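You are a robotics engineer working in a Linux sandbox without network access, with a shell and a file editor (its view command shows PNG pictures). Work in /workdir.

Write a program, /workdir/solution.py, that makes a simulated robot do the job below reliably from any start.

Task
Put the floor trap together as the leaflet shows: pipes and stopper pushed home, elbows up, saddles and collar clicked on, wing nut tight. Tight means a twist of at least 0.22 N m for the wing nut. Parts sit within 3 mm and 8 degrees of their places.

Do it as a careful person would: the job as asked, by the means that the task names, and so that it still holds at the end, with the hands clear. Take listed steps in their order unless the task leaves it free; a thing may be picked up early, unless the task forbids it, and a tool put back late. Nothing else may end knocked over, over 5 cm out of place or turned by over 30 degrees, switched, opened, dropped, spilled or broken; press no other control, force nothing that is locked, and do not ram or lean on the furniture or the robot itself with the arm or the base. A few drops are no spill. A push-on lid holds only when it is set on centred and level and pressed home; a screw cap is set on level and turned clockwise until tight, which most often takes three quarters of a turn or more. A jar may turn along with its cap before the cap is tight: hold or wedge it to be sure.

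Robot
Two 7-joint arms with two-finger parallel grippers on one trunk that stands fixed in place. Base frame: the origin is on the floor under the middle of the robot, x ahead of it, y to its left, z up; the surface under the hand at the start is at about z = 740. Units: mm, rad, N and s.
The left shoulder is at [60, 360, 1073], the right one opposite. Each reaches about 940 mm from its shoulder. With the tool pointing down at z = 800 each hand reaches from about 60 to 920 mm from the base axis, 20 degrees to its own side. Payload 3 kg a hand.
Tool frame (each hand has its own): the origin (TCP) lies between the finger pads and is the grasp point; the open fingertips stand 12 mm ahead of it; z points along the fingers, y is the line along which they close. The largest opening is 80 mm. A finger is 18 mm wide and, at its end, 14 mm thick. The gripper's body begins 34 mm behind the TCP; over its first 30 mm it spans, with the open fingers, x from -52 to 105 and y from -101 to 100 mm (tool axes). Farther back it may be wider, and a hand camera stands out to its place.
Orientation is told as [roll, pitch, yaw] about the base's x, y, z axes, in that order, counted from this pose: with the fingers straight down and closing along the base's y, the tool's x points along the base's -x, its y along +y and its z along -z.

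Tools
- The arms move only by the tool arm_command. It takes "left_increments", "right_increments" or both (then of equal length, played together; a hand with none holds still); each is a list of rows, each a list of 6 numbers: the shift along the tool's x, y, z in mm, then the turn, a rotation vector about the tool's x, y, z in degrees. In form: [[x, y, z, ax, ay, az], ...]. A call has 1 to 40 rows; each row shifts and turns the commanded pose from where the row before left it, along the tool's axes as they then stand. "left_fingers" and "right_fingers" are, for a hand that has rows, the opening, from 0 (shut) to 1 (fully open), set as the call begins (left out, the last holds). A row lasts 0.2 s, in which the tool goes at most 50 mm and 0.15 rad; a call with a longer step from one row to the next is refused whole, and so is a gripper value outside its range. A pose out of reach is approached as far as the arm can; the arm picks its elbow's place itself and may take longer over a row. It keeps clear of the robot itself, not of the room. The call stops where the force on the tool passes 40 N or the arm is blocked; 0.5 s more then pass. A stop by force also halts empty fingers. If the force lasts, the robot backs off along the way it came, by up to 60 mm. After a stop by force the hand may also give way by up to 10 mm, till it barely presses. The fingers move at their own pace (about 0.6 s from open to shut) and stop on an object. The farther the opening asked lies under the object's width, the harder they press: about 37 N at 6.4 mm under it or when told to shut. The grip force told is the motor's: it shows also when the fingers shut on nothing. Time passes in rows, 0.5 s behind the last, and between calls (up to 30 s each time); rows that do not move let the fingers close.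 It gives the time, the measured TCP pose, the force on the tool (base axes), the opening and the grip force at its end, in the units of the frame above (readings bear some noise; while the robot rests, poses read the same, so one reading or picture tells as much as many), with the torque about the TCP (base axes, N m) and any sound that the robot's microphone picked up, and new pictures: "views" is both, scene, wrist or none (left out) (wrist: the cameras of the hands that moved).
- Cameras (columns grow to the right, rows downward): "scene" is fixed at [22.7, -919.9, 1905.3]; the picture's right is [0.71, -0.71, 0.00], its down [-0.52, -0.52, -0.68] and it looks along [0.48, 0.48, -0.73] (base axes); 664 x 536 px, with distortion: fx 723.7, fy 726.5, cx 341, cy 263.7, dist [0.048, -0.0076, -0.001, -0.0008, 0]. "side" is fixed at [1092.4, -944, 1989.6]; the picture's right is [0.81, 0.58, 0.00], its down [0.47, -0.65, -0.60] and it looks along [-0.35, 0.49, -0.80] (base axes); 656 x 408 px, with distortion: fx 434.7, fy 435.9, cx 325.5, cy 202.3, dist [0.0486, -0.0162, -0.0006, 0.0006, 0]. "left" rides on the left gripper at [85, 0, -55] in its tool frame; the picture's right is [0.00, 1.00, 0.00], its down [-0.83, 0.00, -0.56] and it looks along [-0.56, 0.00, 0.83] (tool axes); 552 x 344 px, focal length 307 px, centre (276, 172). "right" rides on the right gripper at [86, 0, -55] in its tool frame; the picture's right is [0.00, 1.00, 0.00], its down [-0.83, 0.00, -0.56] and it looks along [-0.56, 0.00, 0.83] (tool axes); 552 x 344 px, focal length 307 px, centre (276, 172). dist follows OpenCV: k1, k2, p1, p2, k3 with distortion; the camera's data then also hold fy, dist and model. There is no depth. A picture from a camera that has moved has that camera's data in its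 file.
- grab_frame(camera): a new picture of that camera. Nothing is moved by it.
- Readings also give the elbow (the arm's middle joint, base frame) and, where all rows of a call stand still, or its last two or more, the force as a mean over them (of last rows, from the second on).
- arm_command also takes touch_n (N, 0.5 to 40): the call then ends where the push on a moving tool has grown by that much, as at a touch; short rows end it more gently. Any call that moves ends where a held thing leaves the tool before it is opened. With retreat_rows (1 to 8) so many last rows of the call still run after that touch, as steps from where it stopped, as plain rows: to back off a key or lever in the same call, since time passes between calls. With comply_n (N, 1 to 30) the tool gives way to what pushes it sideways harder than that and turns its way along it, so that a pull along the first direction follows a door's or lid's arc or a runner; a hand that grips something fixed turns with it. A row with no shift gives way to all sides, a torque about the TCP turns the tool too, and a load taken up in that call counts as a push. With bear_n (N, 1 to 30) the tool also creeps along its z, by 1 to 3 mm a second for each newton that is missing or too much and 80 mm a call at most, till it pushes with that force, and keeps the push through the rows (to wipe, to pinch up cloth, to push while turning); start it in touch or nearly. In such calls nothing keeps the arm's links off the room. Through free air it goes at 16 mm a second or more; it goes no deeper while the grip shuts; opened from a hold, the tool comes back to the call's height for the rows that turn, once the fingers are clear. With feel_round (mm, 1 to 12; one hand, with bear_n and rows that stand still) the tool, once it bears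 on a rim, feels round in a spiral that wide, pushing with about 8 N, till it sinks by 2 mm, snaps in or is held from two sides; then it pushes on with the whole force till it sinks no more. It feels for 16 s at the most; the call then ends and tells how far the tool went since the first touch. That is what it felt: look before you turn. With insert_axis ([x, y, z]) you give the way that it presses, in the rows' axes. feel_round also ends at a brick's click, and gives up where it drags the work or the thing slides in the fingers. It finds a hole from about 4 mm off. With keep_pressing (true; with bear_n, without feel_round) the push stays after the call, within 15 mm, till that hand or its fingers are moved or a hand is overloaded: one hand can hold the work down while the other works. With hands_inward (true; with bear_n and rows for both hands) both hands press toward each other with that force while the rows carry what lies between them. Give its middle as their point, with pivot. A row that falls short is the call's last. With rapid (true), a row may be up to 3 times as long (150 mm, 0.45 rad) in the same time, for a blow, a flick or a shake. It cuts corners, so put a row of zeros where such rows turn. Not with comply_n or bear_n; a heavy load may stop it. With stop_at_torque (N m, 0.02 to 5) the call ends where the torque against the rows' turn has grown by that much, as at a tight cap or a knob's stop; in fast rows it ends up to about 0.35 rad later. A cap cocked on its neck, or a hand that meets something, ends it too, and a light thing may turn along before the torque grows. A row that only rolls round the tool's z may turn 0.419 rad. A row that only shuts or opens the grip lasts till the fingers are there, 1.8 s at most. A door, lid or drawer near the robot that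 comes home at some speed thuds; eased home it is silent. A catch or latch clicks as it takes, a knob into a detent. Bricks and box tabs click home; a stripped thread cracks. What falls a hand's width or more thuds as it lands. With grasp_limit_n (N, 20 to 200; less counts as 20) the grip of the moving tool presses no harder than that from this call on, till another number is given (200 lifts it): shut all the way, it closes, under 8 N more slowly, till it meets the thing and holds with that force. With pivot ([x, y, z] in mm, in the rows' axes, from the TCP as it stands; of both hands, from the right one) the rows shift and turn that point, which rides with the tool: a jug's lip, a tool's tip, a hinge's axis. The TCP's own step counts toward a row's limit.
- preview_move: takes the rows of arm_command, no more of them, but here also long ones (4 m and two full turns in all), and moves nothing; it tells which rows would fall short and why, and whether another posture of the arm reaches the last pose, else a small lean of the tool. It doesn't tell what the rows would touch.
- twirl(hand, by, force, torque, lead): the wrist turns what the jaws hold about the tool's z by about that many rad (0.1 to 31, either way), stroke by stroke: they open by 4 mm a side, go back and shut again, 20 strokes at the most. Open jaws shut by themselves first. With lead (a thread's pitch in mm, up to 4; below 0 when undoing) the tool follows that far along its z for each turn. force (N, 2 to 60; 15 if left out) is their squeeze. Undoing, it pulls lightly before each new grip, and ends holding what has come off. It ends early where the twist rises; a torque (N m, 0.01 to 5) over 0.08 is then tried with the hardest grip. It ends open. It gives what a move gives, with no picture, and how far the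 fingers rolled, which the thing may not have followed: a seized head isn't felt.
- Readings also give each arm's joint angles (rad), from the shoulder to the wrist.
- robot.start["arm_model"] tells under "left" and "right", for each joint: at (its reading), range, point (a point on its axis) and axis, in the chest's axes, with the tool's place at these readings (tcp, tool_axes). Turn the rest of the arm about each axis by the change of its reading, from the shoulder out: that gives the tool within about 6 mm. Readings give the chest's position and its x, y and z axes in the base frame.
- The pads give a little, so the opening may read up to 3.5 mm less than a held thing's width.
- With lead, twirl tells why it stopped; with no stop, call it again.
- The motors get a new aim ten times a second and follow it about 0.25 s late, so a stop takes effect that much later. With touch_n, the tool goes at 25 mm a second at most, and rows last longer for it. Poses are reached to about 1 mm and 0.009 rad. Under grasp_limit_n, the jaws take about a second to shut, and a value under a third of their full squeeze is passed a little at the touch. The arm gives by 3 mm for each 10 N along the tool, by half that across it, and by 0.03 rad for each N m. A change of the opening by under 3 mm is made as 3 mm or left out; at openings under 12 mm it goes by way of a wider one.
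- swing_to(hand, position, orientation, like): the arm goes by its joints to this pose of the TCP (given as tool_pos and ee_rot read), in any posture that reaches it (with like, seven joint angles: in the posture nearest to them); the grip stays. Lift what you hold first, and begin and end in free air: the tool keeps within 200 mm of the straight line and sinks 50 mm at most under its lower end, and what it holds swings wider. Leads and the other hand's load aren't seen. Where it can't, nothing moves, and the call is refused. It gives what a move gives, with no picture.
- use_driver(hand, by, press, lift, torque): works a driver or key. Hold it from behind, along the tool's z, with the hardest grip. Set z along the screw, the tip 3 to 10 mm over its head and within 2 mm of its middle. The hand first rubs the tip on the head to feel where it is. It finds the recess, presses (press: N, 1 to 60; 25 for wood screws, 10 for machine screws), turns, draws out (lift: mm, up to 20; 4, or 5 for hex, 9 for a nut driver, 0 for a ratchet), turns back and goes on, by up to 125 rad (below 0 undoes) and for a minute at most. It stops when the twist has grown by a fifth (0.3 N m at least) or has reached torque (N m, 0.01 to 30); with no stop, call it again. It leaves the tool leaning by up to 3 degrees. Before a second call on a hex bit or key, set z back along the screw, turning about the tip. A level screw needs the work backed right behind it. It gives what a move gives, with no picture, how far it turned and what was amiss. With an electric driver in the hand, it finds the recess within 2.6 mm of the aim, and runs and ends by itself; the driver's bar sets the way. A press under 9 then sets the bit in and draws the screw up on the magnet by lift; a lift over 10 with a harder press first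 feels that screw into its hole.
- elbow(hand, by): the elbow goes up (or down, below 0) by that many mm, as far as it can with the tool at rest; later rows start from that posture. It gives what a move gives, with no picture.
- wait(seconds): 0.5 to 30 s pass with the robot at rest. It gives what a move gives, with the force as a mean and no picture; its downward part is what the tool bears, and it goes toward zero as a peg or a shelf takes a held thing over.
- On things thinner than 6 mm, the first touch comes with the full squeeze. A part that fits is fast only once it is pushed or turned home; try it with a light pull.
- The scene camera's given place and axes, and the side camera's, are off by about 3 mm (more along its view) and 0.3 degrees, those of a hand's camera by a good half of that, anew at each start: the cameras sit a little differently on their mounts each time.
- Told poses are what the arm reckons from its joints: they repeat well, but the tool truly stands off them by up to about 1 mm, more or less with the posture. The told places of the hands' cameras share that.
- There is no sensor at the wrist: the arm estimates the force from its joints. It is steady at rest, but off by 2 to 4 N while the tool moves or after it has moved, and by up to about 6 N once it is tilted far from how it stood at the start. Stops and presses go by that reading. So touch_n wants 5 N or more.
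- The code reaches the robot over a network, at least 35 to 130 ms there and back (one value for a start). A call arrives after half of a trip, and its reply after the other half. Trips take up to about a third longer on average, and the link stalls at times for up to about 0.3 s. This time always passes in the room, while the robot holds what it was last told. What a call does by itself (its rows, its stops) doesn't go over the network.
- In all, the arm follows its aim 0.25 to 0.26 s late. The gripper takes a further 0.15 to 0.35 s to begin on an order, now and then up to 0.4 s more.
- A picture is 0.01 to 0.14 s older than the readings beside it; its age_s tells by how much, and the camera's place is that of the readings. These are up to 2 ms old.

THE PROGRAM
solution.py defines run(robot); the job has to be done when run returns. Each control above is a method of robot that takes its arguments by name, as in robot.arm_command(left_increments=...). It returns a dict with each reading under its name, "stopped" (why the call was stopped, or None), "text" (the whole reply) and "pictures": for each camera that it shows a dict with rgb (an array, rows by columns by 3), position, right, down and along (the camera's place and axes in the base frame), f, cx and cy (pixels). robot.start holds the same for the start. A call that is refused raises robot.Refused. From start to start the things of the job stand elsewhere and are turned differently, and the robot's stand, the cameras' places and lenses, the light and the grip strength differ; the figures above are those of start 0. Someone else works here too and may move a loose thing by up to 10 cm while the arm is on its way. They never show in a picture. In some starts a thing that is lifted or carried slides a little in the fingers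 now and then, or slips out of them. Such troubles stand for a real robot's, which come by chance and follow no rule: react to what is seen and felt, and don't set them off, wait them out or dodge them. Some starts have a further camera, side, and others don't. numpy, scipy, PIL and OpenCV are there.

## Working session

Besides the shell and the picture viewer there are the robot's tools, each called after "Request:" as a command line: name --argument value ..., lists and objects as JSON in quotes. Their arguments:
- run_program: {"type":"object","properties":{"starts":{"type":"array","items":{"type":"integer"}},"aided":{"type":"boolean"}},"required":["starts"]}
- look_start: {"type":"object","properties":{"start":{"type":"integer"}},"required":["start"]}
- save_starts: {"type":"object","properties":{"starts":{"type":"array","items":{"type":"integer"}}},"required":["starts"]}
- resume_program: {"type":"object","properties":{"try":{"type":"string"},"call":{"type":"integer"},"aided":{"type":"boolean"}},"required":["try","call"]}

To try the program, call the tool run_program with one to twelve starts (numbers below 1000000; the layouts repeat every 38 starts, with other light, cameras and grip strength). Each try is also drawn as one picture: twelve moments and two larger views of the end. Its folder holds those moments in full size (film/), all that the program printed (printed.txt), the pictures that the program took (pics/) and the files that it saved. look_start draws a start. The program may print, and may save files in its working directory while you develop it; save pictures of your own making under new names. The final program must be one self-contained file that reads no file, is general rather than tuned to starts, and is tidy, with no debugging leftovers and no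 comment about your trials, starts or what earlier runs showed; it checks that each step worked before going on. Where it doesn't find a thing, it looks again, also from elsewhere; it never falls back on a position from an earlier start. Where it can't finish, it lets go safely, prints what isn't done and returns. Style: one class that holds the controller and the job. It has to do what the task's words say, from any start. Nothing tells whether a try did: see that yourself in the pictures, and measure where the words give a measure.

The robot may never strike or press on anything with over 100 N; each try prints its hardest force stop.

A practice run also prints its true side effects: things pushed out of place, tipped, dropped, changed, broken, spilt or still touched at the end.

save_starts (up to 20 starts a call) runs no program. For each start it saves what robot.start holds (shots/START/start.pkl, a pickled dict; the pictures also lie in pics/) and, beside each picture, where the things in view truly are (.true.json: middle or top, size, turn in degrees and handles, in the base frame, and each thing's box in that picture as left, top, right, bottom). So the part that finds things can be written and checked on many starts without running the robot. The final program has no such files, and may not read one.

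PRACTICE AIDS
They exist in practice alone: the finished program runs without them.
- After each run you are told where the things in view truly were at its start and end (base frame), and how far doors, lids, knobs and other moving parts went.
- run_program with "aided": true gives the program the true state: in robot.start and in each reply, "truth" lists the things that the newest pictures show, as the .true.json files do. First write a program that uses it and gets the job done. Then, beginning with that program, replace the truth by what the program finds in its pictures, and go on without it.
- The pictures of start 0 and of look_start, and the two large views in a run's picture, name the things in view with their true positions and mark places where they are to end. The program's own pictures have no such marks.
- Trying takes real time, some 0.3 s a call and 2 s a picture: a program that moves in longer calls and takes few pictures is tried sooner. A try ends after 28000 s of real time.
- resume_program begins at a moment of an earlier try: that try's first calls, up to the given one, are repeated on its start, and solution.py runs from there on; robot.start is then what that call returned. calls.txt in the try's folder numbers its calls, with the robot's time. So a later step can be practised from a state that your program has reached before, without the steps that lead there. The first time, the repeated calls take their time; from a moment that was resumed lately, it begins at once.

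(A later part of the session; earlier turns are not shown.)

```bash
cd /workdir; cat src/p7_job.py
```

```text
# ---------------------------------------------------------------- the controller and the job

HOVER = 100.0  # how far over a grip the hand looks at the part
FOUND = 0.45  # the least score of a thing that counts as seen
SURVEY = [(540, 420, 1080, 0, 18), (720, 480, 1070, 0, 15), (720, 500, 1060, -90, 10), (690, 250, 1060, 75, 10),
          (720, 130, 1070, 0, 15), (540, 120, 1080, 0, 18)]  # x, y, z, yaw and pitch of the left hand; the right mirrors it


class Setback(Exception):
    """A move went wrong in a way that a new look and another try may mend."""


class FloorTrap:
    """Finds the trap and its parts with the hands' cameras and puts them together in the leaflet's order."""

    def __init__(self, robot):
        self.robot, self.readings = robot, dict(robot.start)
        self.arms = [Record(hand=hand, side=side, chain=arm_chain(robot.start, hand), bias=np.eye(4), pads=np.eye(4),
                            mount=np.zeros(6), wood=None, held=None, grip=None, width=0.0, parked=False)
                     for hand, side in (("right", -1), ("left", 1))]
        self.chains = [arm.chain for arm in self.arms]
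        for arm in self.arms:
            arm.aim = self.told(arm)
        self.trap, self.goals, self.last = None, leaflet_steps(), None
        self.fixed, self.things = [box(420, 1100, -700, 700, 0, TABLE + 200)], []
        self.ground = relief(self.fixed)

    # ------------------------------------------------------------ readings and plain moves

    def reading(self, arm, name):
        return np.array(self.readings[f"{arm.hand}_{name}"])

    def told(self, arm):
        pose = shift(*self.reading(arm, "tool_pos"))
        pose[:3, :3] = Rotation.from_euler("xyz", self.reading(arm, "ee_rot")).as_matrix()
        return pose @ DOWN

    def tool(self, arm):
        """Where the fingers truly are."""
        return arm.bias @ self.told(arm) @ arm.pads

    def aimed(self, arm):
        """Where the fingers are told to be."""
        return arm.bias @ arm.aim @ arm.pads

    def heard(self):
        return any(line.startswith("heard") and ("snap" in line or "click" in line) for line in self.readings["text"].split("\n"))

    def command(self, arm, name, **arguments):
        """Makes one call; tells whether it ran to its end."""
        self.readings.update(getattr(self.robot, name)(**arguments))
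        arm.parked = False
        whole = not self.readings["stopped"] and "out of reach" not in self.readings["text"]
        if not whole:
            arm.aim = self.told(arm)
        if arm.held and self.reading(arm, "gripper_width") < max(2.0, 0.5 * arm.width):
            thing, arm.held = arm.held, None
            thing.pose, thing.lost = self.tool(arm) @ inverse(arm.grip), True
            raise Setback(f"the {thing.name} slipped out of the fingers")
        return whole

    def move(self, arm, *poses, pace=40.0, spin=8.0, **options):
        """Leads the fingers straight from pose to pose, by so many mm and degrees a row; tells whether they got there."""
        rows = []
        for pose in poses:
            start = arm.aim
            whole = difference(start, inverse(arm.bias) @ pose @ inverse(arm.pads))
            count = int(np.ceil(max(norm(whole[:3]) / pace, norm(whole[3:]) / spin, 1)))
            for share in np.arange(1, count + 1) / count:
                row = difference(arm.aim, start @ nudge(share * whole))
                rows.append([*row[:3].round(1).tolist(), *row[3:].round(2).tolist()])
                arm.aim = arm.aim @ nudge(rows[-1])
        return all(self.command(arm, "arm_command", **{f"{arm.hand}_increments": rows[k:k + 40]}, **options)
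                   for k in range(0, len(rows), 40))

    def glide(self, arm, *poses, **options):
        """A move that nothing should be in the way of."""
        if not self.move(arm, *poses, **options):
            raise Setback(f"the {arm.hand} hand did not get through")

    def fingers(self, arm, opening):
        rows = {f"{arm.hand}_increments": [[0.0] * 6] * 4, f"{arm.hand}_fingers": float(opening) / 80}
        self.command(arm, "arm_command", **rows)

    def lift(self, arm, height):
        self.glide(arm, shift(z=height) @ self.aimed(arm), pace=20)

    def descend(self, arm, pose):
        """Takes the hand sideways till it is over a pose, and then gently down to it."""
        self.glide(arm, shift(z=max(0, self.aimed(arm)[2, 3] - pose[2, 3])) @ pose, pose, pace=5, touch_n=12)

    def release(self, arm, opening):
        """Takes the strain off the part and lets go of it."""
        thing, arm.held = arm.held, None
        thing.pose = self.tool(arm) @ inverse(arm.grip)
        self.move(arm, self.tool(arm))
        self.fingers(arm, opening)

    def travel(self, arm, target):
        for other in self.arms:
            if other is not arm:
                self.park(other)
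        self.cruise(arm, target)

    def cruise(self, arm, target):
        """Takes the hand up, over all that is known along a way that its joints can follow, and down to a pose."""
        arm.aim = self.told(arm)
        start, shares = self.tool(arm), np.linspace(0, 1, 18)
        posture = postures(arm.chain, [target])[0][0]
        joints = np.linspace(self.reading(arm, "joint angles"), posture, len(shares))
        tools = forward(arm.chain, joints)[0]
        misses = np.linspace(difference(tools[0], start), difference(tools[-1], target), len(shares))
        tools = tools @ np.array([nudge(miss) for miss in misses])
        points = hand_points(tools, np.full(len(tools), self.reading(arm, "gripper_width")))[0]
        if arm.held:
            points = np.concatenate([points, [apply(tool @ inverse(arm.grip), arm.held.kind.points) for tool in tools]], 1)
        balls, radii = arm_balls(arm.chain, joints)
        room = np.min([headroom(self.ground, points, 4).min(1) - 8, points[..., 2].min(1) - TABLE - 60,
                       (balls[..., 2] - radii - self.ground[(-2, *cells_under(balls))]).min(1) - 10], 0)
        needed = np.pad(np.maximum(tools[:, 2, 3] - room, np.interp(shares, (0, 1), (start[2, 3], target[2, 3]))), 1, "edge")
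        tools[:, 2, 3] = np.minimum(np.maximum.accumulate(needed)[2:], np.maximum.accumulate(needed[::-1])[:1:-1])
        self.glide(arm, *tools)
        self.straighten(arm)
        self.glide(arm, target, pace=25)

    def straighten(self, arm):
        """Brings the elbow to where the planner takes it to be."""
        joints, reached = postures(arm.chain, [arm.aim])
        if reached[0] and np.abs(joints[0] - self.reading(arm, "joint angles")).max() > 0.2:
            angles = Rotation.from_matrix((arm.aim @ DOWN)[:3, :3]).as_euler("xyz")
            try:
                self.command(arm, "swing_to", hand=arm.hand, position=arm.aim[:3, 3].tolist(), orientation=angles.tolist(),
                             like=joints[0].tolist())
            except self.robot.Refused:
                pass

    def park(self, arm):
        if not arm.parked:
            self.cruise(arm, shift(380, 500 * arm.side, 1090) @ DOWN)
            arm.parked = True

    # ------------------------------------------------------------ looking

    def look(self, arm):
        picture = self.robot.grab_frame(camera=arm.hand)["pictures"][arm.hand]
        view = make_view(picture, self.tool(arm), self.reading(arm, "gripper_width"))
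        view.pose, view.wood = arm.bias @ view.told @ nudge(arm.mount), arm.wood
        return view

    def looks(self, arm, tools):
        """Pictures from those of these poses that the hand gets to."""
        views = []
        for tool, reached in zip(tools, postures(arm.chain, tools)[1]):
            try:
                if reached:
                    self.travel(arm, tool)
                    views.append(self.look(arm))
            except Setback:
                continue
        return views

    def overview(self, arm, offset=0.0):
        return self.looks(arm, [shift(x + offset, arm.side * (y + offset), z) @ turn(Z, arm.side * yaw + offset) @ turn(Y, pitch) @ DOWN
                                for x, y, z, yaw, pitch in SURVEY])

    def circle(self, arm, point, away, yaws):
        """Pictures of a point from several sides, each with the hand as upright as its reach allows."""
        outward = unit(np.cross(point - arm.chain.points[0], Z))
        tools = []
        for yaw in yaws:
            tries = [turn(outward, lean) @ turn(Z, arm.side * yaw) @ DOWN for lean in (0, 15, 30, 45)]
            tries = np.array([shift(*(point - apply(tool @ CAMERA, away * Z))) @ tool for tool in tries])
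            costs = tool_costs(arm.chain, tries, self.ground + 25, np.full(len(tries), 80.0))
            tools += [tool for tool, cost in zip(tries, costs) if cost < 4][:1]
        return self.looks(arm, tools) if tools else []

    def solids(self, *without):
        return [s for t in self.things if not t.lost and all(t is not w for w in without) for s in placed(t.kind.solids, t.pose)]

    def scenery(self, *without):
        """What may hide a part: the trap without its board, and the other things."""
        return placed(KINDS["trap"].solids[1:], self.trap) + self.solids(*without)

    def map_without(self, *things):
        self.ground = relief(self.fixed + self.solids(*things))
        return self.ground

    def find_trap(self):
        """Finds the trap and, by looking at it from all round, how each camera and each hand truly sits."""
        for arm in self.arms:
            self.park(arm)
        views = {arm.hand: [] for arm in self.arms}
        for offset in (0, 30, -30):
            for arm in self.arms:
                views[arm.hand] += self.overview(arm, offset)
                self.park(arm)
                arm.wood = wood_tones(views[arm.hand])
                for view in views[arm.hand]:
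                    view.wood = arm.wood
            found = search(KINDS["trap"], sum(views.values(), []), [], np.zeros(CELLS, int), np.ones(CELLS, bool), 1)
            if found and found[0].score > 0.22:
                break
        else:
            raise Setback("the trap is nowhere to be seen")
        rough = found[0].pose
        self.ground = relief([box(-200, 200, -600, 600, 0, 80, rough), box(-60, 60, -60, 60, 0, 170, rough),
                              box(200, 470, -330, 380, 0, 255, rough @ shift(90))])
        for arm in self.arms:
            views[arm.hand] += self.circle(arm, apply(rough, 50 * Z), 290, (70, 20, -35, -90, -135, -180))
            arm.mount, seen = calibrate(views[arm.hand], rough)
            self.park(arm)
            arm.pads = pad_offset(views[arm.hand])
            self.trap = shift(z=TABLE + BOARD - seen[2, 3]) @ seen if self.trap is None else self.trap
            arm.bias = self.trap @ inverse(seen)
            for view in views[arm.hand]:
                view.pose, view.fingers = arm.bias @ view.pose, placed(view.fingers, arm.bias)
        self.fixed = placed(KINDS["trap"].solids, self.trap)
        for goal in self.goals:
            goal.seats, goal.way = self.trap @ goal.seats, self.trap[:3, :3] @ goal.way
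        return sum(views.values(), [])

    def find_lost(self, views, allowed=True):
        """Searches these views for each thing whose place is not known."""
        floor = round(BOARD / LAYER) * (inset(KINDS["trap"].solids[0], self.trap, SPOTS) > 0)
        allowed = allowed & (inset(BENCH, self.trap, SPOTS) > 0)
        for kind in KINDS.values():
            lost = [thing for thing in self.things if thing.kind is kind and thing.lost]
            if lost:
                for thing, found in zip(lost, search(kind, views, self.scenery(), floor, allowed, len(lost))):
                    if found.score > FOUND:
                        thing.pose, thing.lost = found.pose, False

    def take_stock(self):
        views = self.find_trap()
        self.things = [Record(name=name, kind=kind, pose=None, lost=True, loose=bool(kind.pinches), judged=None)
                       for name, kind in KINDS.items() if name != "trap" for _ in range(kind.count)]
        self.find_lost(views)
        for thing in self.things:
            if not thing.lost and np.allclose(thing.pose[2], (shift(z=TABLE) @ thing.kind.rests[0])[2]):
                self.fixed += placed(thing.kind.holder, thing.pose @ inverse(thing.kind.rests[0]))
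        if self.things[0].lost:
            self.fixed.append(box(290, 470, -330, 380, 0, 255, self.trap))

    def find_again(self):
        """Looks for what is lost: first around where it was, then all over the bench."""
        for thing in self.things:
            if thing.loose and thing.lost and thing.pose is not None:
                self.map_without()
                point = middle_of(thing.kind, thing.pose) * (1, 1, 0) + (0, 0, TABLE)
                arm = self.arms[int(point[1] > 0)]
                self.fingers(arm, 80)
                self.find_lost(self.circle(arm, point, 330, (60, -20, -100, -170)), norm(SPOTS - point) < 220)
        for offset in (30, -30):
            if any(thing.loose and thing.lost for thing in self.things):
                self.map_without()
                self.find_lost([view for arm in self.arms for view in self.overview(arm, offset)])

    # ------------------------------------------------------------ handling

    def take(self, thing, leg):
        """Looks at a part from over its grip, twice on the way down, and takes it."""
        arm, grips, planned = self.arms[leg.arm], grips_of(thing.kind), thing.pose
        grip, others = grips.tool[leg.grip], self.scenery(thing)
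        self.map_without()
        tool, opening = swerved(thing.pose @ grip, grips.opening[leg.grip], leg.swerve)
        self.fingers(arm, opening)
        self.travel(arm, shift(z=HOVER) @ tool)
        for height in (40, 0):
            view = self.look(arm)
            found = settle(thing.kind, thing.pose, [view], others, 2.5)
            if height:
                found = max(found, refine(thing.kind, thing.pose, [view], others), key=lambda fit: fit.score + 0.1 * (fit is found))
            if found.score < FOUND:
                thing.lost = True
                raise Setback(f"the {thing.name} is not where it was")
            thing.pose = found.pose
            change = difference(planned @ grip, thing.pose @ grip)
            if norm(change[:3]) > 8 or norm(change[3:]) > 10:
                raise Setback(f"the {thing.name} lies otherwise than was thought")
            self.descend(arm, shift(z=height) @ swerved(thing.pose @ grip, grips.opening[leg.grip], leg.swerve)[0])
        self.fingers(arm, 0)
        width = self.reading(arm, "gripper_width")
        if not -4.5 < width - grips.width[leg.grip] < 2.5:
            self.fingers(arm, opening)
            raise Setback(f"the fingers missed the {thing.name}")
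        arm.held, arm.grip, arm.width, arm.opening = thing, grip, width, grips.opening[leg.grip]
        self.map_without(thing)
        self.lift(arm, 25)

    def see_held(self, arm, view):
        """Finds out how the part sits in the fingers."""
        kind, tool = arm.held.kind, self.tool(arm)
        fits = [fit(kind.solids, tool @ inverse(arm.grip), tool @ shift(z=PAD), leeway, [view])
                for leeway in ([1.5, 0.4, 1.5, 0.5, 2, 1], [6, 0.5, 6, 1.5, 12, 4])]
        found = fits[int(fits[1].quality > fits[0].quality + 0.08)]
        if found.quality > 0.3:
            arm.grip = inverse(found.pose) @ tool

    def see_seat(self, arm, view, seat):
        """The shift of the trap around a seat, as this view shows it."""
        solids = placed(KINDS["trap"].solids, self.trap) + self.solids(*(thing for thing in self.things if thing.loose))
        near = [solid for solid in solids if distance([solid], seat[None, :3, 3])[0] < 90]
        held = placed(arm.held.kind.solids, self.tool(arm) @ inverse(arm.grip))
        found = fit(near, np.eye(4), seat, [0.8, 0.8, 0.5, 0, 0, 0], [view], held + solids)
        return found.pose if found.quality > 0.3 and found.seen > 60 else np.eye(4)

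    def set_down(self, arm, pose):
        thing = arm.held
        self.travel(arm, shift(z=40) @ pose @ arm.grip)
        self.see_held(arm, self.look(arm))
        self.descend(arm, shift(z=8) @ pose @ arm.grip)
        self.move(arm, shift(z=-3) @ pose @ arm.grip, pace=1, touch_n=5)
        self.release(arm, arm.opening)
        thing.pose = pose
        self.lift(arm, 60)

    def line_up(self, arm, goal, seat):
        """Brings a part before its seat, and returns the seat as it shows from there."""
        back, seen = shift(*-goal.way * (goal.depth + 8)), seat
        self.travel(arm, shift(z=60) @ back @ seat @ arm.grip)
        for _ in range(2):
            view = self.look(arm)
            self.see_held(arm, view)
            seen = self.see_seat(arm, view, seen) @ seat
            self.descend(arm, back @ seen @ arm.grip)
        return seen

    def ahead(self, arm, goal, seat):
        """How far the held part still is from its seat."""
        return ((seat @ arm.grip)[:3, 3] - self.tool(arm)[:3, 3]) @ goal.way

    def enter(self, arm, goal, seat):
        """Slides a part in till it is nearly home; where it meets the rim, tries again a little to each side."""
        across = unit(np.cross(goal.way, goal.way[[1, 2, 0]]))
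        offsets = [0 * across] + [radius * apply(turn(goal.way, a), across) for radius in (1.5, 3) for a in range(0, 360, 60)]
        short = 0.0 if goal.finish == "slide" else 2.5
        for offset in offsets:
            home = shift(*offset) @ seat @ arm.grip
            self.move(arm, shift(*-goal.way * (self.ahead(arm, goal, seat) + 3 * offset.any())) @ home)
            self.move(arm, shift(*-goal.way * short) @ home, pace=2, touch_n=7)
            if self.ahead(arm, goal, seat) < short + 2.5:
                return
        self.move(arm, shift(*-goal.way * (goal.depth + 8)) @ seat @ arm.grip, pace=4)
        raise Setback(f"the {goal.name} does not go in")

    def push(self, arm, way, most):
        """Pushes, a little harder each time, till something snaps or the force is reached; tells whether it snapped."""
        idle = self.reading(arm, "wrist_force") @ way
        for _ in range(24):
            whole = self.move(arm, shift(*1.5 * way) @ self.aimed(arm))
            if self.heard():
                return True
            if not whole or min(idle, 2) - self.reading(arm, "wrist_force") @ way > most:
                break
        return False

    def screw(self, arm):
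        """Turns the nut down in half turns, with a new grip for each, till it is tight."""
        thing, grip = arm.held, arm.grip
        sense = np.sign(arm.chain.axes[6] @ arm.chain.tool[:3, 2])
        stroke = 90 + sense * np.degrees(arm.chain.limits[6].mean() - self.reading(arm, "joint angles")[6])

        def roll(degrees, sink=0.0, **options):
            nut, shares = self.aimed(arm) @ inverse(grip), np.linspace(0, 1, 2 + int(abs(degrees) / 20))[1:]
            return self.move(arm, *(shift(*nut[:3, 3]) @ turn(Z, -share * degrees) @ shift(*-nut[:3, 3] - share * sink * Z)
                                    @ nut @ grip for share in shares), spin=20, **options)

        for _ in range(30):
            if stroke > 10 and not roll(stroke, 0.65 * stroke / 180, stop_at_torque=0.35):
                for _ in range(24):
                    roll(4)
                    self.command(arm, "wait", seconds=0.5)
                    if self.reading(arm, "wrist_torque")[2] > 0.6:
                        return True
            arm.held, stroke = None, 180
            self.fingers(arm, 58)
            roll(-stroke)
            self.fingers(arm, 0)
            arm.held = thing
        return False

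    def press(self, thing):
        """Presses the collar on with the tips of the open fingers, near its middle; tells whether it clicked."""
        tools = np.array([thing.pose @ turn(Z, a) @ shift(13, 0, 38 + 12) @ DOWN @ turn(Z, b) for a in range(0, 360, 30) for b in (0, 180)])
        costs = [tool_costs(chain, shift(z=3) @ tools, self.map_without(), np.full(len(tools), 80.0)) for chain in self.chains]
        index, best = np.unravel_index(np.argmin(costs), np.shape(costs))
        arm = self.arms[index]
        self.fingers(arm, 80)
        self.travel(arm, shift(z=15) @ tools[best])
        self.move(arm, tools[best], pace=2, touch_n=7)
        clicked = self.heard() or self.push(arm, -Z, 34)
        self.lift(arm, 60)
        return clicked

    def fit_in(self, arm, goal, seat):
        """Brings the held part home and lets go of it; tells whether it is fast there."""
        thing = arm.held
        seen = self.line_up(arm, goal, seat)
        self.enter(arm, goal, seen)
        fast = self.heard() or goal.finish == "slide" or self.push(arm, goal.way, 37 if goal.finish == "snap" else 6)
        if goal.finish == "screw":
            fast = self.screw(arm)
        self.release(arm, 58 if goal.finish == "screw" else arm.opening)
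        thing.pose, thing.loose = shift(z={"slide": -21, "screw": -8}.get(goal.finish, 0)) @ seat, False
        self.lift(arm, 70)
        self.verify(arm, thing)
        return fast or goal.finish == "rest" or goal.finish == "press" and self.press(thing)

    def verify(self, arm, thing):
        found = fit(thing.kind.solids, thing.pose, thing.pose, [2, 2, 2, 2, 2, 2], [self.look(arm)], self.scenery(thing))
        return found

    # ------------------------------------------------------------ the job

    def to_come(self, *stretches):
        """The solids of the parts not yet fitted, at these shares of the last stretch to their seats."""
        return [solid for goal in self.goals for share in stretches
                for solid in placed(goal.kind.solids, shift(*-goal.way * share * (goal.depth + 8)) @ goal.seats[0])]

    def loose(self, point, name=None):
        """The parts that lie about, of one kind or of any, the nearest to a point first."""
        things = [thing for thing in self.things if thing.loose and not thing.lost and name in (None, thing.name)]
        return sorted(things, key=lambda thing: norm(middle_of(thing.kind, thing.pose)[:2] - point[:2]))

    def aside(self, thing, *without):
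        """The leg to a stop where a part is in no one's way and can still be taken when the rest is built."""
        takes = taking_costs(self.chains, thing.kind, thing.pose, self.map_without(thing, *without))
        later = relief(self.fixed + self.solids(thing) + self.to_come(0, 1))
        stops = [stop for stop in free_stops(thing.kind, self.trap, later)
                 if norm(stop[:2, 3] - thing.pose[:2, 3]) > 80 and norm(stop[:2, 3] - self.trap[:2, 3]) > 240]
        if not stops or not np.isfinite(takes).any():
            return Record(cost=np.inf)
        goal = next(goal for goal in self.goals if goal.kind is thing.kind)
        return detour(self.chains, thing.kind, takes, seating_costs(self.chains, goal, self.ground).min(1), np.array(stops), later)

    def homeward(self, thing, goal, *without):
        """The next leg of a part's way: home, if that is easy, or else to a stop from where it is."""
        ground = self.map_without(thing, *without)
        takes, seats = taking_costs(self.chains, thing.kind, thing.pose, ground), seating_costs(self.chains, goal, ground)
        leg = best_leg(takes, seats, goal.seats, True)
        if leg.cost > 7 and np.isfinite(takes).any() and len(stops := free_stops(thing.kind, self.trap, ground)):
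            leg = min(leg, detour(self.chains, thing.kind, takes, seats.min(1), stops, ground), key=lambda way: way.cost)
        return leg

    def in_the_way(self):
        """A part that a pipe would run into, or that would be hard to take once the trap is built, if there is one."""
        built = self.fixed + self.solids(*self.loose(self.trap[:3, 3]))
        for thing in self.loose(self.trap[:3, 3]):
            gap = distance(self.to_come(0, 1), apply(thing.pose, thing.kind.points)).min()
            if thing.kind is not self.goals[0].kind and thing.judged is not thing.pose and gap < 150:
                last = max(k for k, goal in enumerate(self.goals) if goal.kind is thing.kind)
                before = [s for goal in self.goals[:last] for s in placed(goal.kind.solids, goal.seats[0])]
                now, then = (taking_costs(self.chains, thing.kind, thing.pose, relief(built + more)).min() for more in ([], before))
                if gap < 8 or then > max(now + 2, 5):
                    return thing
                thing.judged = thing.pose
        return None

    def unblock(self, thing, planner):
        """The part to move next and its leg: this part, or a neighbour that keeps the hand from it."""
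        leg = planner(thing)
        if leg.cost > 25:
            for other in self.loose(middle_of(thing.kind, thing.pose))[1:4]:
                if planner(thing, other).cost < min(leg.cost - 15, 99) and np.isfinite((away := self.aside(other)).cost):
                    return other, away
        return thing, leg

    def choose(self, goal):
        """The part to move next, and its leg."""
        while thing := self.in_the_way():
            chosen, leg = self.unblock(thing, self.aside)
            if np.isfinite(leg.cost):
                return chosen, leg
            thing.judged = thing.pose
        options = []
        for thing in sorted(self.loose(goal.seats[0, :3, 3], goal.name), key=lambda thing: thing is not self.last):
            options.append((thing, self.homeward(thing, goal)))
            if options[-1][1].cost < 25:
                return options[-1]
        if not options:
            raise Setback(f"no {goal.name} is to be seen")
        thing, leg = self.unblock(min(options, key=lambda option: option[1].cost)[0], lambda part, *more: self.homeward(part, goal, *more))
        if not np.isfinite(leg.cost):
            raise Setback(f"no grip leads the {goal.name} to its place")
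        return thing, leg

    def advance(self, goal):
        """Carries out one leg towards a goal; tells whether the goal is reached."""
        self.find_again()
        thing, leg = self.choose(goal)
        self.last = thing
        self.take(thing, leg)
        if not leg.last:
            self.set_down(self.arms[leg.arm], leg.end)
            return False
        if not self.fit_in(self.arms[leg.arm], goal, leg.end):
            print(f"The {goal.name} may not be fast.")
        return True

    def recover(self):
        """Sets down what is held, where it was taken, and raises the hands."""
        for arm in self.arms:
            try:
                if arm.held:
                    self.set_down(arm, arm.held.pose)
                elif not arm.parked:
                    self.lift(arm, 60)
            except Setback as setback:
                print(f"While backing off, {setback}.")

    def assemble(self):
        self.take_stock()
        while self.goals:
            for _ in range(14):
                try:
                    if self.advance(self.goals[0]):
                        break
                except Setback as setback:
                    print(f"Trying again: {setback}.")
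                    self.recover()
            else:
                break
            self.goals.pop(0)
        self.map_without()
        for arm in self.arms:
            self.park(arm)
        print("Not done: " + ", ".join(goal.name for goal in self.goals) if self.goals else "The floor trap is put together.")


def run(robot):
    FloorTrap(robot).assemble()
```

```bash
cd /workdir; cat src/p1_geometry.py src/p2_arm.py src/p3_models.py
```

```text
from types import SimpleNamespace as Record

import cv2
import numpy as np
from scipy.spatial.transform import Rotation

# ---------------------------------------------------------------- poses (4 x 4, mm and degrees)

X, Y, Z = np.eye(3)


def shift(x=0.0, y=0.0, z=0.0):
    pose = np.eye(4)
    pose[:3, 3] = x, y, z
    return pose


def turn(axis, degrees):
    pose = np.eye(4)
    pose[:3, :3] = cv2.Rodrigues(np.radians(degrees) * np.asarray(axis, float))[0]
    return pose


def nudge(six):
    """The pose of a shift followed by a rotation vector."""
    return shift(*six[:3]) @ turn(six[3:], 1.0)


def inverse(pose):
    back = np.eye(4)
    back[:3, :3] = pose[:3, :3].T
    back[:3, 3] = -pose[:3, :3].T @ pose[:3, 3]
    return back


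def difference(a, b):
    """The shift and rotation vector, in the axes of a, that lead from a to b."""
    step = inverse(a) @ b
    return np.r_[step[:3, 3], Rotation.from_matrix(step[:3, :3]).as_rotvec(degrees=True)]


def apply(pose, points):
    return points @ pose[:3, :3].T + pose[:3, 3]


def norm(v):
    return np.sqrt(np.sum(np.square(v), axis=-1))


def unit(v):
    return v / np.maximum(norm(v), 1e-9)[..., None]


def angle(a, b):
    return np.degrees(np.arccos(np.clip(unit(a) @ unit(b), -1, 1)))


def heading(v):
    return np.degrees(np.arctan2(v[1], v[0]))


def lattice(*axes):
    return np.stack(np.meshgrid(*axes, indexing="ij"), -1).reshape(-1, len(axes))


# ---------------------------------------------------------------- solids, extruded along their own z

def tube(inner, outer, low, high, at=np.eye(4)):
    return Record(at=at, back=inverse(at), low=low, high=high, inner=inner, outer=outer, corners=None)


def prism(corners, low, high, at=np.eye(4)):
    """A convex prism; the corners run counter-clockwise."""
    corners = np.array(corners, float)
    sides = unit(np.roll(corners, -1, 0) - corners)
    normals = np.c_[sides[:, 1], -sides[:, 0]]
    return Record(at=at, back=inverse(at), low=low, high=high, corners=corners,
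                  normals=normals, offsets=np.sum(normals * corners, 1))


def box(x0, x1, y0, y1, low, high, at=np.eye(4)):
    return prism([(x0, y0), (x1, y0), (x1, y1), (x0, y1)], low, high, at)


def placed(solids, pose):
    return [Record(**{**vars(s), "at": pose @ s.at, "back": s.back @ inverse(pose)}) for s in solids]


def distance(solids, points):
    """The distance of each point from the nearest solid, negative inside; never too large."""
    nearest = np.full(len(points), np.inf)
    for s in solids:
        p = apply(s.back, points)
        along = np.maximum(s.low - p[:, 2], p[:, 2] - s.high)
        if s.corners is None:
            radius = np.hypot(p[:, 0], p[:, 1])
            across = np.maximum(radius - s.outer, s.inner - radius) if s.inner else radius - s.outer
        else:
            across = (p[:, :2] @ s.normals.T - s.offsets).max(1)
        outside = np.hypot(np.maximum(along, 0), np.maximum(across, 0))
        nearest = np.minimum(nearest, outside + np.minimum(np.maximum(along, across), 0))
    return nearest


def inset(slab, pose, points):
    """How far within the rim of a level prism at this pose the points lie, seen from above."""
    return (slab.offsets - apply(inverse(pose), points)[..., :2] @ slab.normals.T).min(-1)


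def first_hit(solids, eye, rays, shrink=0.0):
    """How many ray lengths from the eye each ray first meets a solid."""
    nearest = np.full(len(rays), np.inf)
    for s in solids:
        o, d = apply(s.back, eye), rays @ s.at[:3, :3] + 1e-9
        ends = (s.low + shrink - o[2]) / d[:, 2], (s.high - shrink - o[2]) / d[:, 2]
        enter, leave = np.maximum(np.minimum(*ends), 0), np.maximum(*ends)
        if s.corners is None:
            a, b, c = d[:, 0] ** 2 + d[:, 1] ** 2, d[:, :2] @ o[:2], o[:2] @ o[:2]
            half = np.sqrt(np.maximum(b * b - a * (c - (s.outer - shrink) ** 2), 0))
            enter, leave = np.maximum(enter, (-b - half) / a), np.minimum(leave, (-b + half) / a)
            if s.inner:
                half = np.sqrt(np.maximum(b * b - a * (c - (s.inner + shrink) ** 2), 0))
                enter = np.where(np.abs(enter * a + b) < half, (-b + half) / a, enter)
        else:
            rate = d[:, :2] @ s.normals.T + 1e-12
            cross = (s.offsets - shrink - s.normals @ o[:2]) / rate
            enter = np.maximum(enter, np.where(rate < 0, cross, 0).max(1))
            leave = np.minimum(leave, np.where(rate > 0, cross, np.inf).min(1))
        nearest = np.where(enter < leave, np.minimum(nearest, enter), nearest)
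    return nearest


def outline(solids, eye, spacing):
    """Points and tangents along the edges and the limbs that the solids show to an eye."""
    points, tangents = [], []
    for s in solids:
        lines, own, ways = [], [], []
        if s.corners is None:
            for radius in filter(None, (s.inner, s.outer)):
                a = np.linspace(0, 2 * np.pi, max(8, int(2 * np.pi * radius / spacing)), endpoint=False)
                for z in (s.low, s.high):
                    own.append(np.c_[radius * np.cos(a), radius * np.sin(a), 0 * a + z])
                    ways.append(np.c_[-np.sin(a), np.cos(a), 0 * a])
            o = apply(s.back, eye)
            a = np.arctan2(o[1], o[0]) + np.array([1, -1]) * np.arccos(min(1, s.outer / (norm(o[:2]) + 1e-9)))
            posts = s.outer * np.c_[np.cos(a), np.sin(a)]
        else:
            posts = s.corners
            lines = [((*a, z), (*b, z)) for a, b in zip(posts, np.roll(posts, -1, 0)) for z in (s.low, s.high)]
        for a, b in np.array(lines + [((*p, s.low), (*p, s.high)) for p in posts]):
            count = int(norm(b - a) / spacing + 0.3)
            own.append(a + np.outer((np.arange(count) + 0.5) / max(count, 1), b - a))
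            ways.append(np.tile(unit(b - a), (count, 1)))
        points.append(apply(s.at, np.vstack(own)))
        tangents.append(np.vstack(ways) @ s.at[:3, :3].T)
    return np.vstack(points), np.vstack(tangents)


# ---------------------------------------------------------------- the arm and the hand

DOWN = np.diag([-1.0, 1.0, -1.0, 1.0])  # the tool with its fingers straight down
PAD = 4.0  # the middle of the pads lies this far ahead of the TCP
CAMERA = shift(85, 0, -55) @ turn(Y, -34) @ turn(Z, 90)  # the hand's camera, about, in the tool's frame


def arm_chain(start, hand):
    model, chest = start["arm_model"][hand], np.eye(4)
    chest[:3, :3], chest[:3, 3] = np.transpose(start["chest axes"]), start["chest position"]
    tool = shift(*model["tcp"])
    tool[:3, :3] = Rotation.from_matrix(np.transpose(model["tool_axes"])).as_matrix()
    return Record(at=np.array(model["at"]), limits=np.array(model["range"]), tool=chest @ tool,
                  points=apply(chest, np.array(model["point"])), axes=unit(np.array(model["axis"])) @ chest[:3, :3].T)


def forward(chain, joints):
    """For rows of joint angles: the tool's poses, and a point on each joint's axis and that axis."""
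    count = len(joints)
    vectors = (joints - chain.at)[:, :, None] * chain.axes
    turns = Rotation.from_rotvec(vectors.reshape(-1, 3)).as_matrix().reshape(count, 7, 3, 3)
    steps = np.tile(np.eye(4), (count, 7, 1, 1))
    steps[..., :3, :3], steps[..., :3, 3] = turns, chain.points - np.einsum("nkij,kj->nki", turns, chain.points)
    for k in range(1, 7):
        steps[:, k] = steps[:, k - 1] @ steps[:, k]
    points = np.einsum("nkij,kj->nki", steps[..., :3, :3], chain.points) + steps[..., :3, 3]
    return steps[:, 6] @ chain.tool, points, np.einsum("nkij,kj->nki", steps[..., :3, :3], chain.axes)


def postures(chain, tools):
    """Joint angles, with the elbow up, for each of the tool's poses, and whether they reach it with room to spare."""
    tools = np.asarray(tools)
    joints = np.tile([0.0, 0.5, 0.0, 1.7, 0.0, 0.9, 0.0], (len(tools), 1))
    away = tools[:, :3, 3] - 150 * tools[:, :3, 2] - chain.points[0]
    joints[:, 0] = np.arctan2(away[:, 1], away[:, 0]) * np.sign(chain.axes[0, 2])
    straighten = np.array([0, 0, 1.0, 0, 0.3, 0, 0])
    for step in range(16):
        now, points, axes = forward(chain, joints)
        twist = Rotation.from_matrix(tools[:, :3, :3] @ now[:, :3, :3].transpose(0, 2, 1))
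        if step == 0:
            quaternion = twist.as_quat()
            joints[:, 6] = 2 * np.arctan2(np.sum(quaternion[:, :3] * axes[:, 6], 1), quaternion[:, 3])
            continue
        error = np.c_[(tools[:, :3, 3] - now[:, :3, 3]) / 300, twist.as_rotvec()]
        jacobian = np.concatenate([np.cross(axes, now[:, None, :3, 3] - points) / 300, axes], 2)
        pull = straighten * 0.02 * 0.6 ** step
        damping = pull + (0.02 * 0.6 ** step + 0.1 * norm(error) ** 2)[:, None]
        normal = jacobian @ jacobian.transpose(0, 2, 1) + damping[:, None] * np.eye(7)
        joints += np.linalg.solve(normal, jacobian @ error[..., None] - (pull * joints)[..., None])[..., 0]
        joints[:, 3] = np.maximum(joints[:, 3], 0.53)
    middle = chain.limits[6].mean()
    joints[:, 6] = (joints[:, 6] - middle + np.pi) % (2 * np.pi) - np.pi + middle
    spare = np.minimum(joints - chain.limits[:, 0], chain.limits[:, 1] - joints).min(1)
    return joints, (norm(error) < 3e-3) & (spare > 0.1) & (joints[:, 3] > 0.58)


# ---------------------------------------------------------------- the things of the job

TABLE, BOARD = 740.0, 12.0  # the table's height, and the thickness of the trap's board
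LYING = turn(Y, 90)  # puts a solid's z along x
ACROSS = np.array([[0, 0, 1, 0], [1, 0, 0, 0], [0, 1, 0, 0], [0, 0, 0, 1.0]])  # a profile in y and z
BENCH = box(-198, 470, -598, 598, -60, -BOARD)  # the bench top, in the frame of the trap that is screwed onto it
INLETS, BLANK = (-72, 72, -144), 144  # where the sockets point


def trap_solids():
    """The origin lies on the board, under the rod; the outlet's socket points along x."""
    solids = [box(-164.5, 104.5, -194.4, 194.4, -BOARD, 0), tube(51.6, 55, 0, 105), tube(0, 4, 0, 169.8),
              tube(27.3, 29, 50, 85, shift(z=62) @ LYING)]
    solids += [tube(22.3, 24, 50, 81, turn(Z, a) @ shift(z=25) @ LYING) for a in (*INLETS, BLANK)]
    for foot in (turn(Z, a) @ shift(103, y) for a in INLETS for y in (31, -31)):
        solids += [tube(0, 8, 0, 3, foot), tube(0, 3.2, 3, 21, foot)]
    return solids


def saddle_solids():
    a = np.radians(np.linspace(0, 180, 9))
    arch = [prism([(r * np.cos(k), 22 + r * np.sin(k)) for r, k in ((21.2, u), (26.5, u), (26.5, v), (21.2, v))],
                  -7, 7, ACROSS) for u, v in zip(a, a[1:])]
    return arch + [box(-7, 7, -14, 14, 45, 58)] + [tube(5, 7.8, 0, 24, shift(y=y)) for y in (31, -31)]


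def octagon(radius):
    a = np.radians(22.5 + 45 * np.arange(8))
    return radius / np.cos(np.pi / 8) * np.c_[np.cos(a), np.sin(a)]


def finger_solids(width):
    """Both fingers, in the tool's frame."""
    near = width / 2
    tip = [(near, -8), (near + 14, -8), (near + 13, 12), (near, 12)]
    root = [(near + 4, -34), (near + 25, -34), (near + 24, -22), (near + 14, -8), (near + 2, -8)]
    return [prism(profile, -half, half, turn(Z, a) @ ACROSS) for a in (0, 180) for profile, half in ((tip, 9), (root, 10.5))]


def rest(height, pitch=0.0, roll=0.0):
    return shift(z=height) @ turn(Y, pitch) @ turn(X, roll)


def pinch(frame, width, cost=0.0, gap=6.0):
    """A place where the pads can take a part: at the frame's origin, closing along its y."""
    return Record(frame=frame, width=width, cost=cost, opening=min(80.0, width + 2 * gap))


def kind(solids, colour, rests, pinches=(), count=1, yaws=range(0, 360, 15), holder=(), slides=False):
    """A kind of thing: how it may rest on a surface (first in its holder, if any), and the yaws that look different."""
    return Record(solids=solids, colour=colour, rests=rests, pinches=pinches, count=count, yaws=np.array(yaws),
                  holder=list(holder), slides=slides, points=outline(solids, 1000 * Z, 6)[0], grips=None, postures={})


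WING = [(7, 3.2), (17.2, 5.5), (21.7, 17.9), (14.2, 21.1), (7, 11.4)]
KINDS = {
    "trap": kind(trap_solids(), "brown", [rest(BOARD)], yaws=range(0, 360, 10)),
    "leaflet": kind([box(0, 3, -210, 210, 0, 297)], "pale", [rest(1, 26.8)], yaws=range(-60, 61, 5),
                    holder=[box(-8, 8, -216, 216, 0, 303, rest(1, 26.8))]),
    "lid": kind(
        [tube(4.4, 50, 0, 7), tube(4.4, 58, 7, 11), tube(4.4, 16, 11, 25)], "pale", [rest(0)],
        [pinch(turn(Z, a) @ shift(z=z), 32, (z - 21) / 5, 9) for a in range(0, 180, 30) for z in (21, 23.5)], yaws=[0]),
    "branch": kind(
        [tube(16.8, 20, -97.5, -31.5, LYING), tube(0, 23.5, -31.5, 0, LYING), tube(21.7, 23.5, -17, 52),
         box(-17, 17, -17, 17, -25, -21)], "pale", [rest(25, -3.3)],
        [pinch(shift(z=z) @ turn(Z, a), 47, (z - 19) / 12 + abs(a) / 30) for z in (19, 31, 43) for a in (0, 30, -30, 90)]
        + [pinch(shift(-52), 40, 1.0)], count=3, yaws=range(0, 360, 10)),
    "outlet": kind(
        [tube(21.8, 25, -50, 26, LYING), tube(25.1, 28.5, 26, 50, LYING)], "pale", [rest(31.3, -1.7), rest(27.3, -2.6)],
        [pinch(shift(x) @ turn(X, roll), width, cost, gap)
         for x, width, cost in ((-34, 50, 1), (-18, 50, 0.4), (-2, 50, 0), (12, 50, 0.2), (38, 57, 0.6))
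         for roll, gap in ((0, 6), (0, 15), (15, 11), (-15, 11))], holder=[box(-48, 32, -33, 33, 0, 14)]),
    "stopper": kind(
        [tube(0, 20, -21.5, -3.4, LYING), prism(octagon(22.7), -3.4, 21.5, LYING)], "pale", [rest(22.7)],
        [pinch(shift(x, 0, z), 45.4, (x - 10) / 15 + z / 10) for x in (10, 13.5, 17) for z in (0, 6)]
        + [pinch(shift(z=z) @ turn(Z, 90), 43, 1.0) for z in (3, 15)]),
    "collar": kind(
        [tube(55.4, 58.8, 0, 8), tube(51.6, 58.8, 8, 38)], "grey", [rest(0)],
        [pinch(turn(Z, a) @ shift(0, 54, z), 9.6, (z - 31) / 10) for a in range(0, 360, 20) for z in (31, 35)], yaws=[0]),
    "baffle": kind(
        [box(-2, 2, -42, 42, 0, 69.5), box(-2, 2, -16, 16, 69.5, 86)], "blue", [rest(4.2, 2.1)],
        [pinch(shift(z=80.5), 32), pinch(shift(z=82.5), 32, 0.5)], holder=[box(-18, 18, -50, 50, 0, 21)]),
    "bung": kind(
        [tube(0, 20, 0, 14), tube(0, 23.5, 14, 17), box(-15, 15, -6, 6, 17, 33)], "red", [rest(0)],
        [pinch(shift(z=z) @ turn(Z, a), width, (z - 27) / 10 + a / 200) for z in (27, 30.5) for a, width in ((0, 12), (90, 30))]
        + [pinch(shift(z=15.5) @ turn(Z, a), 47, 1.5) for a in range(0, 180, 15)],
        count=3, yaws=range(0, 180, 15), slides=True),
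    "saddle": kind(
        saddle_solids(), "black", [rest(8.3, 91), rest(0)],
        [pinch(shift(x, 0, z), 28, abs(x) / 10 + (z - 53) / 10) for x in (0, 5, -5) for z in (53, 56)]
        + [pinch(shift(-5, y, 8), 15.6, 1) for y in (31, -31)] + [pinch(shift(-5, 0, 49.5) @ turn(X, 90), 17, 1)]
        + [pinch(shift(-5, 0, 22) @ turn(X, a) @ shift(y=23), 7.5, 1.5) for a in (32, 148)],
        count=3, slides=True),
    "nut": kind(
        [tube(4.15, 9, 0, 12)] + [prism(WING, -2, 2, turn(Z, a) @ turn(X, 90)) for a in (0, 180)], "brass", [rest(0)],
        [pinch(shift(z=z), 18, (z - 11) / 3 + (8 - gap) / 4, gap) for z in (11, 13.5) for gap in (8, 4)]
        + [pinch(shift(z=17) @ turn(Z, 90), 43, 3)], yaws=range(0, 180, 15), slides=True),
}


def goal(name, seats, way, depth, finish, lean=50):
    """Where a part goes: the poses that count as its place, each with a cost, and the last stretch of its way there."""
    return Record(kind=KINDS[name], name=name, seats=np.array([seat for seat, _ in seats]), costs=[cost for _, cost in seats],
                  way=way, depth=depth, finish=finish, lean=lean)


def upright(name, place, step, depth, finish, lean=50):
    return goal(name, [(place @ turn(Z, a), 0) for a in range(0, 360, step)], -Z, depth, finish, lean)


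def socket(name, bearing, radius, height, depth, rolls=(0,)):
    place = turn(Z, bearing) @ shift(radius, 0, height)
    return goal(name, [(place @ turn(X, roll), abs(roll) / 60) for roll in rolls], -place[:3, 0], depth, "snap")


def leaflet_steps():
    """The goals in the leaflet's order, in the trap's frame."""
    return [
        upright("baffle", shift(24, 0, 56), 180, 49, "slide"),
        socket("outlet", 0, 109, 62, 26, range(-40, 41, 10)),
        socket("stopper", BLANK, 80.5, 25, 22, (0, 15, -15)),
        *(socket("branch", a, 156.5, 25, 22) for a in INLETS),
        *(upright("saddle", turn(Z, a) @ shift(103, 0, 3), 180, 20, "snap") for a in INLETS),
        *(upright("bung", turn(Z, a) @ shift(156.5, 0, 63) @ turn(Z, 90 - a), 180, 14, "snap") for a in INLETS),
        upright("collar", shift(z=97), 20, 8, "press"),
        upright("lid", shift(z=128), 30, 42, "rest"),
        upright("nut", shift(z=161), 30, 9, "screw", lean=1),
    ]
```

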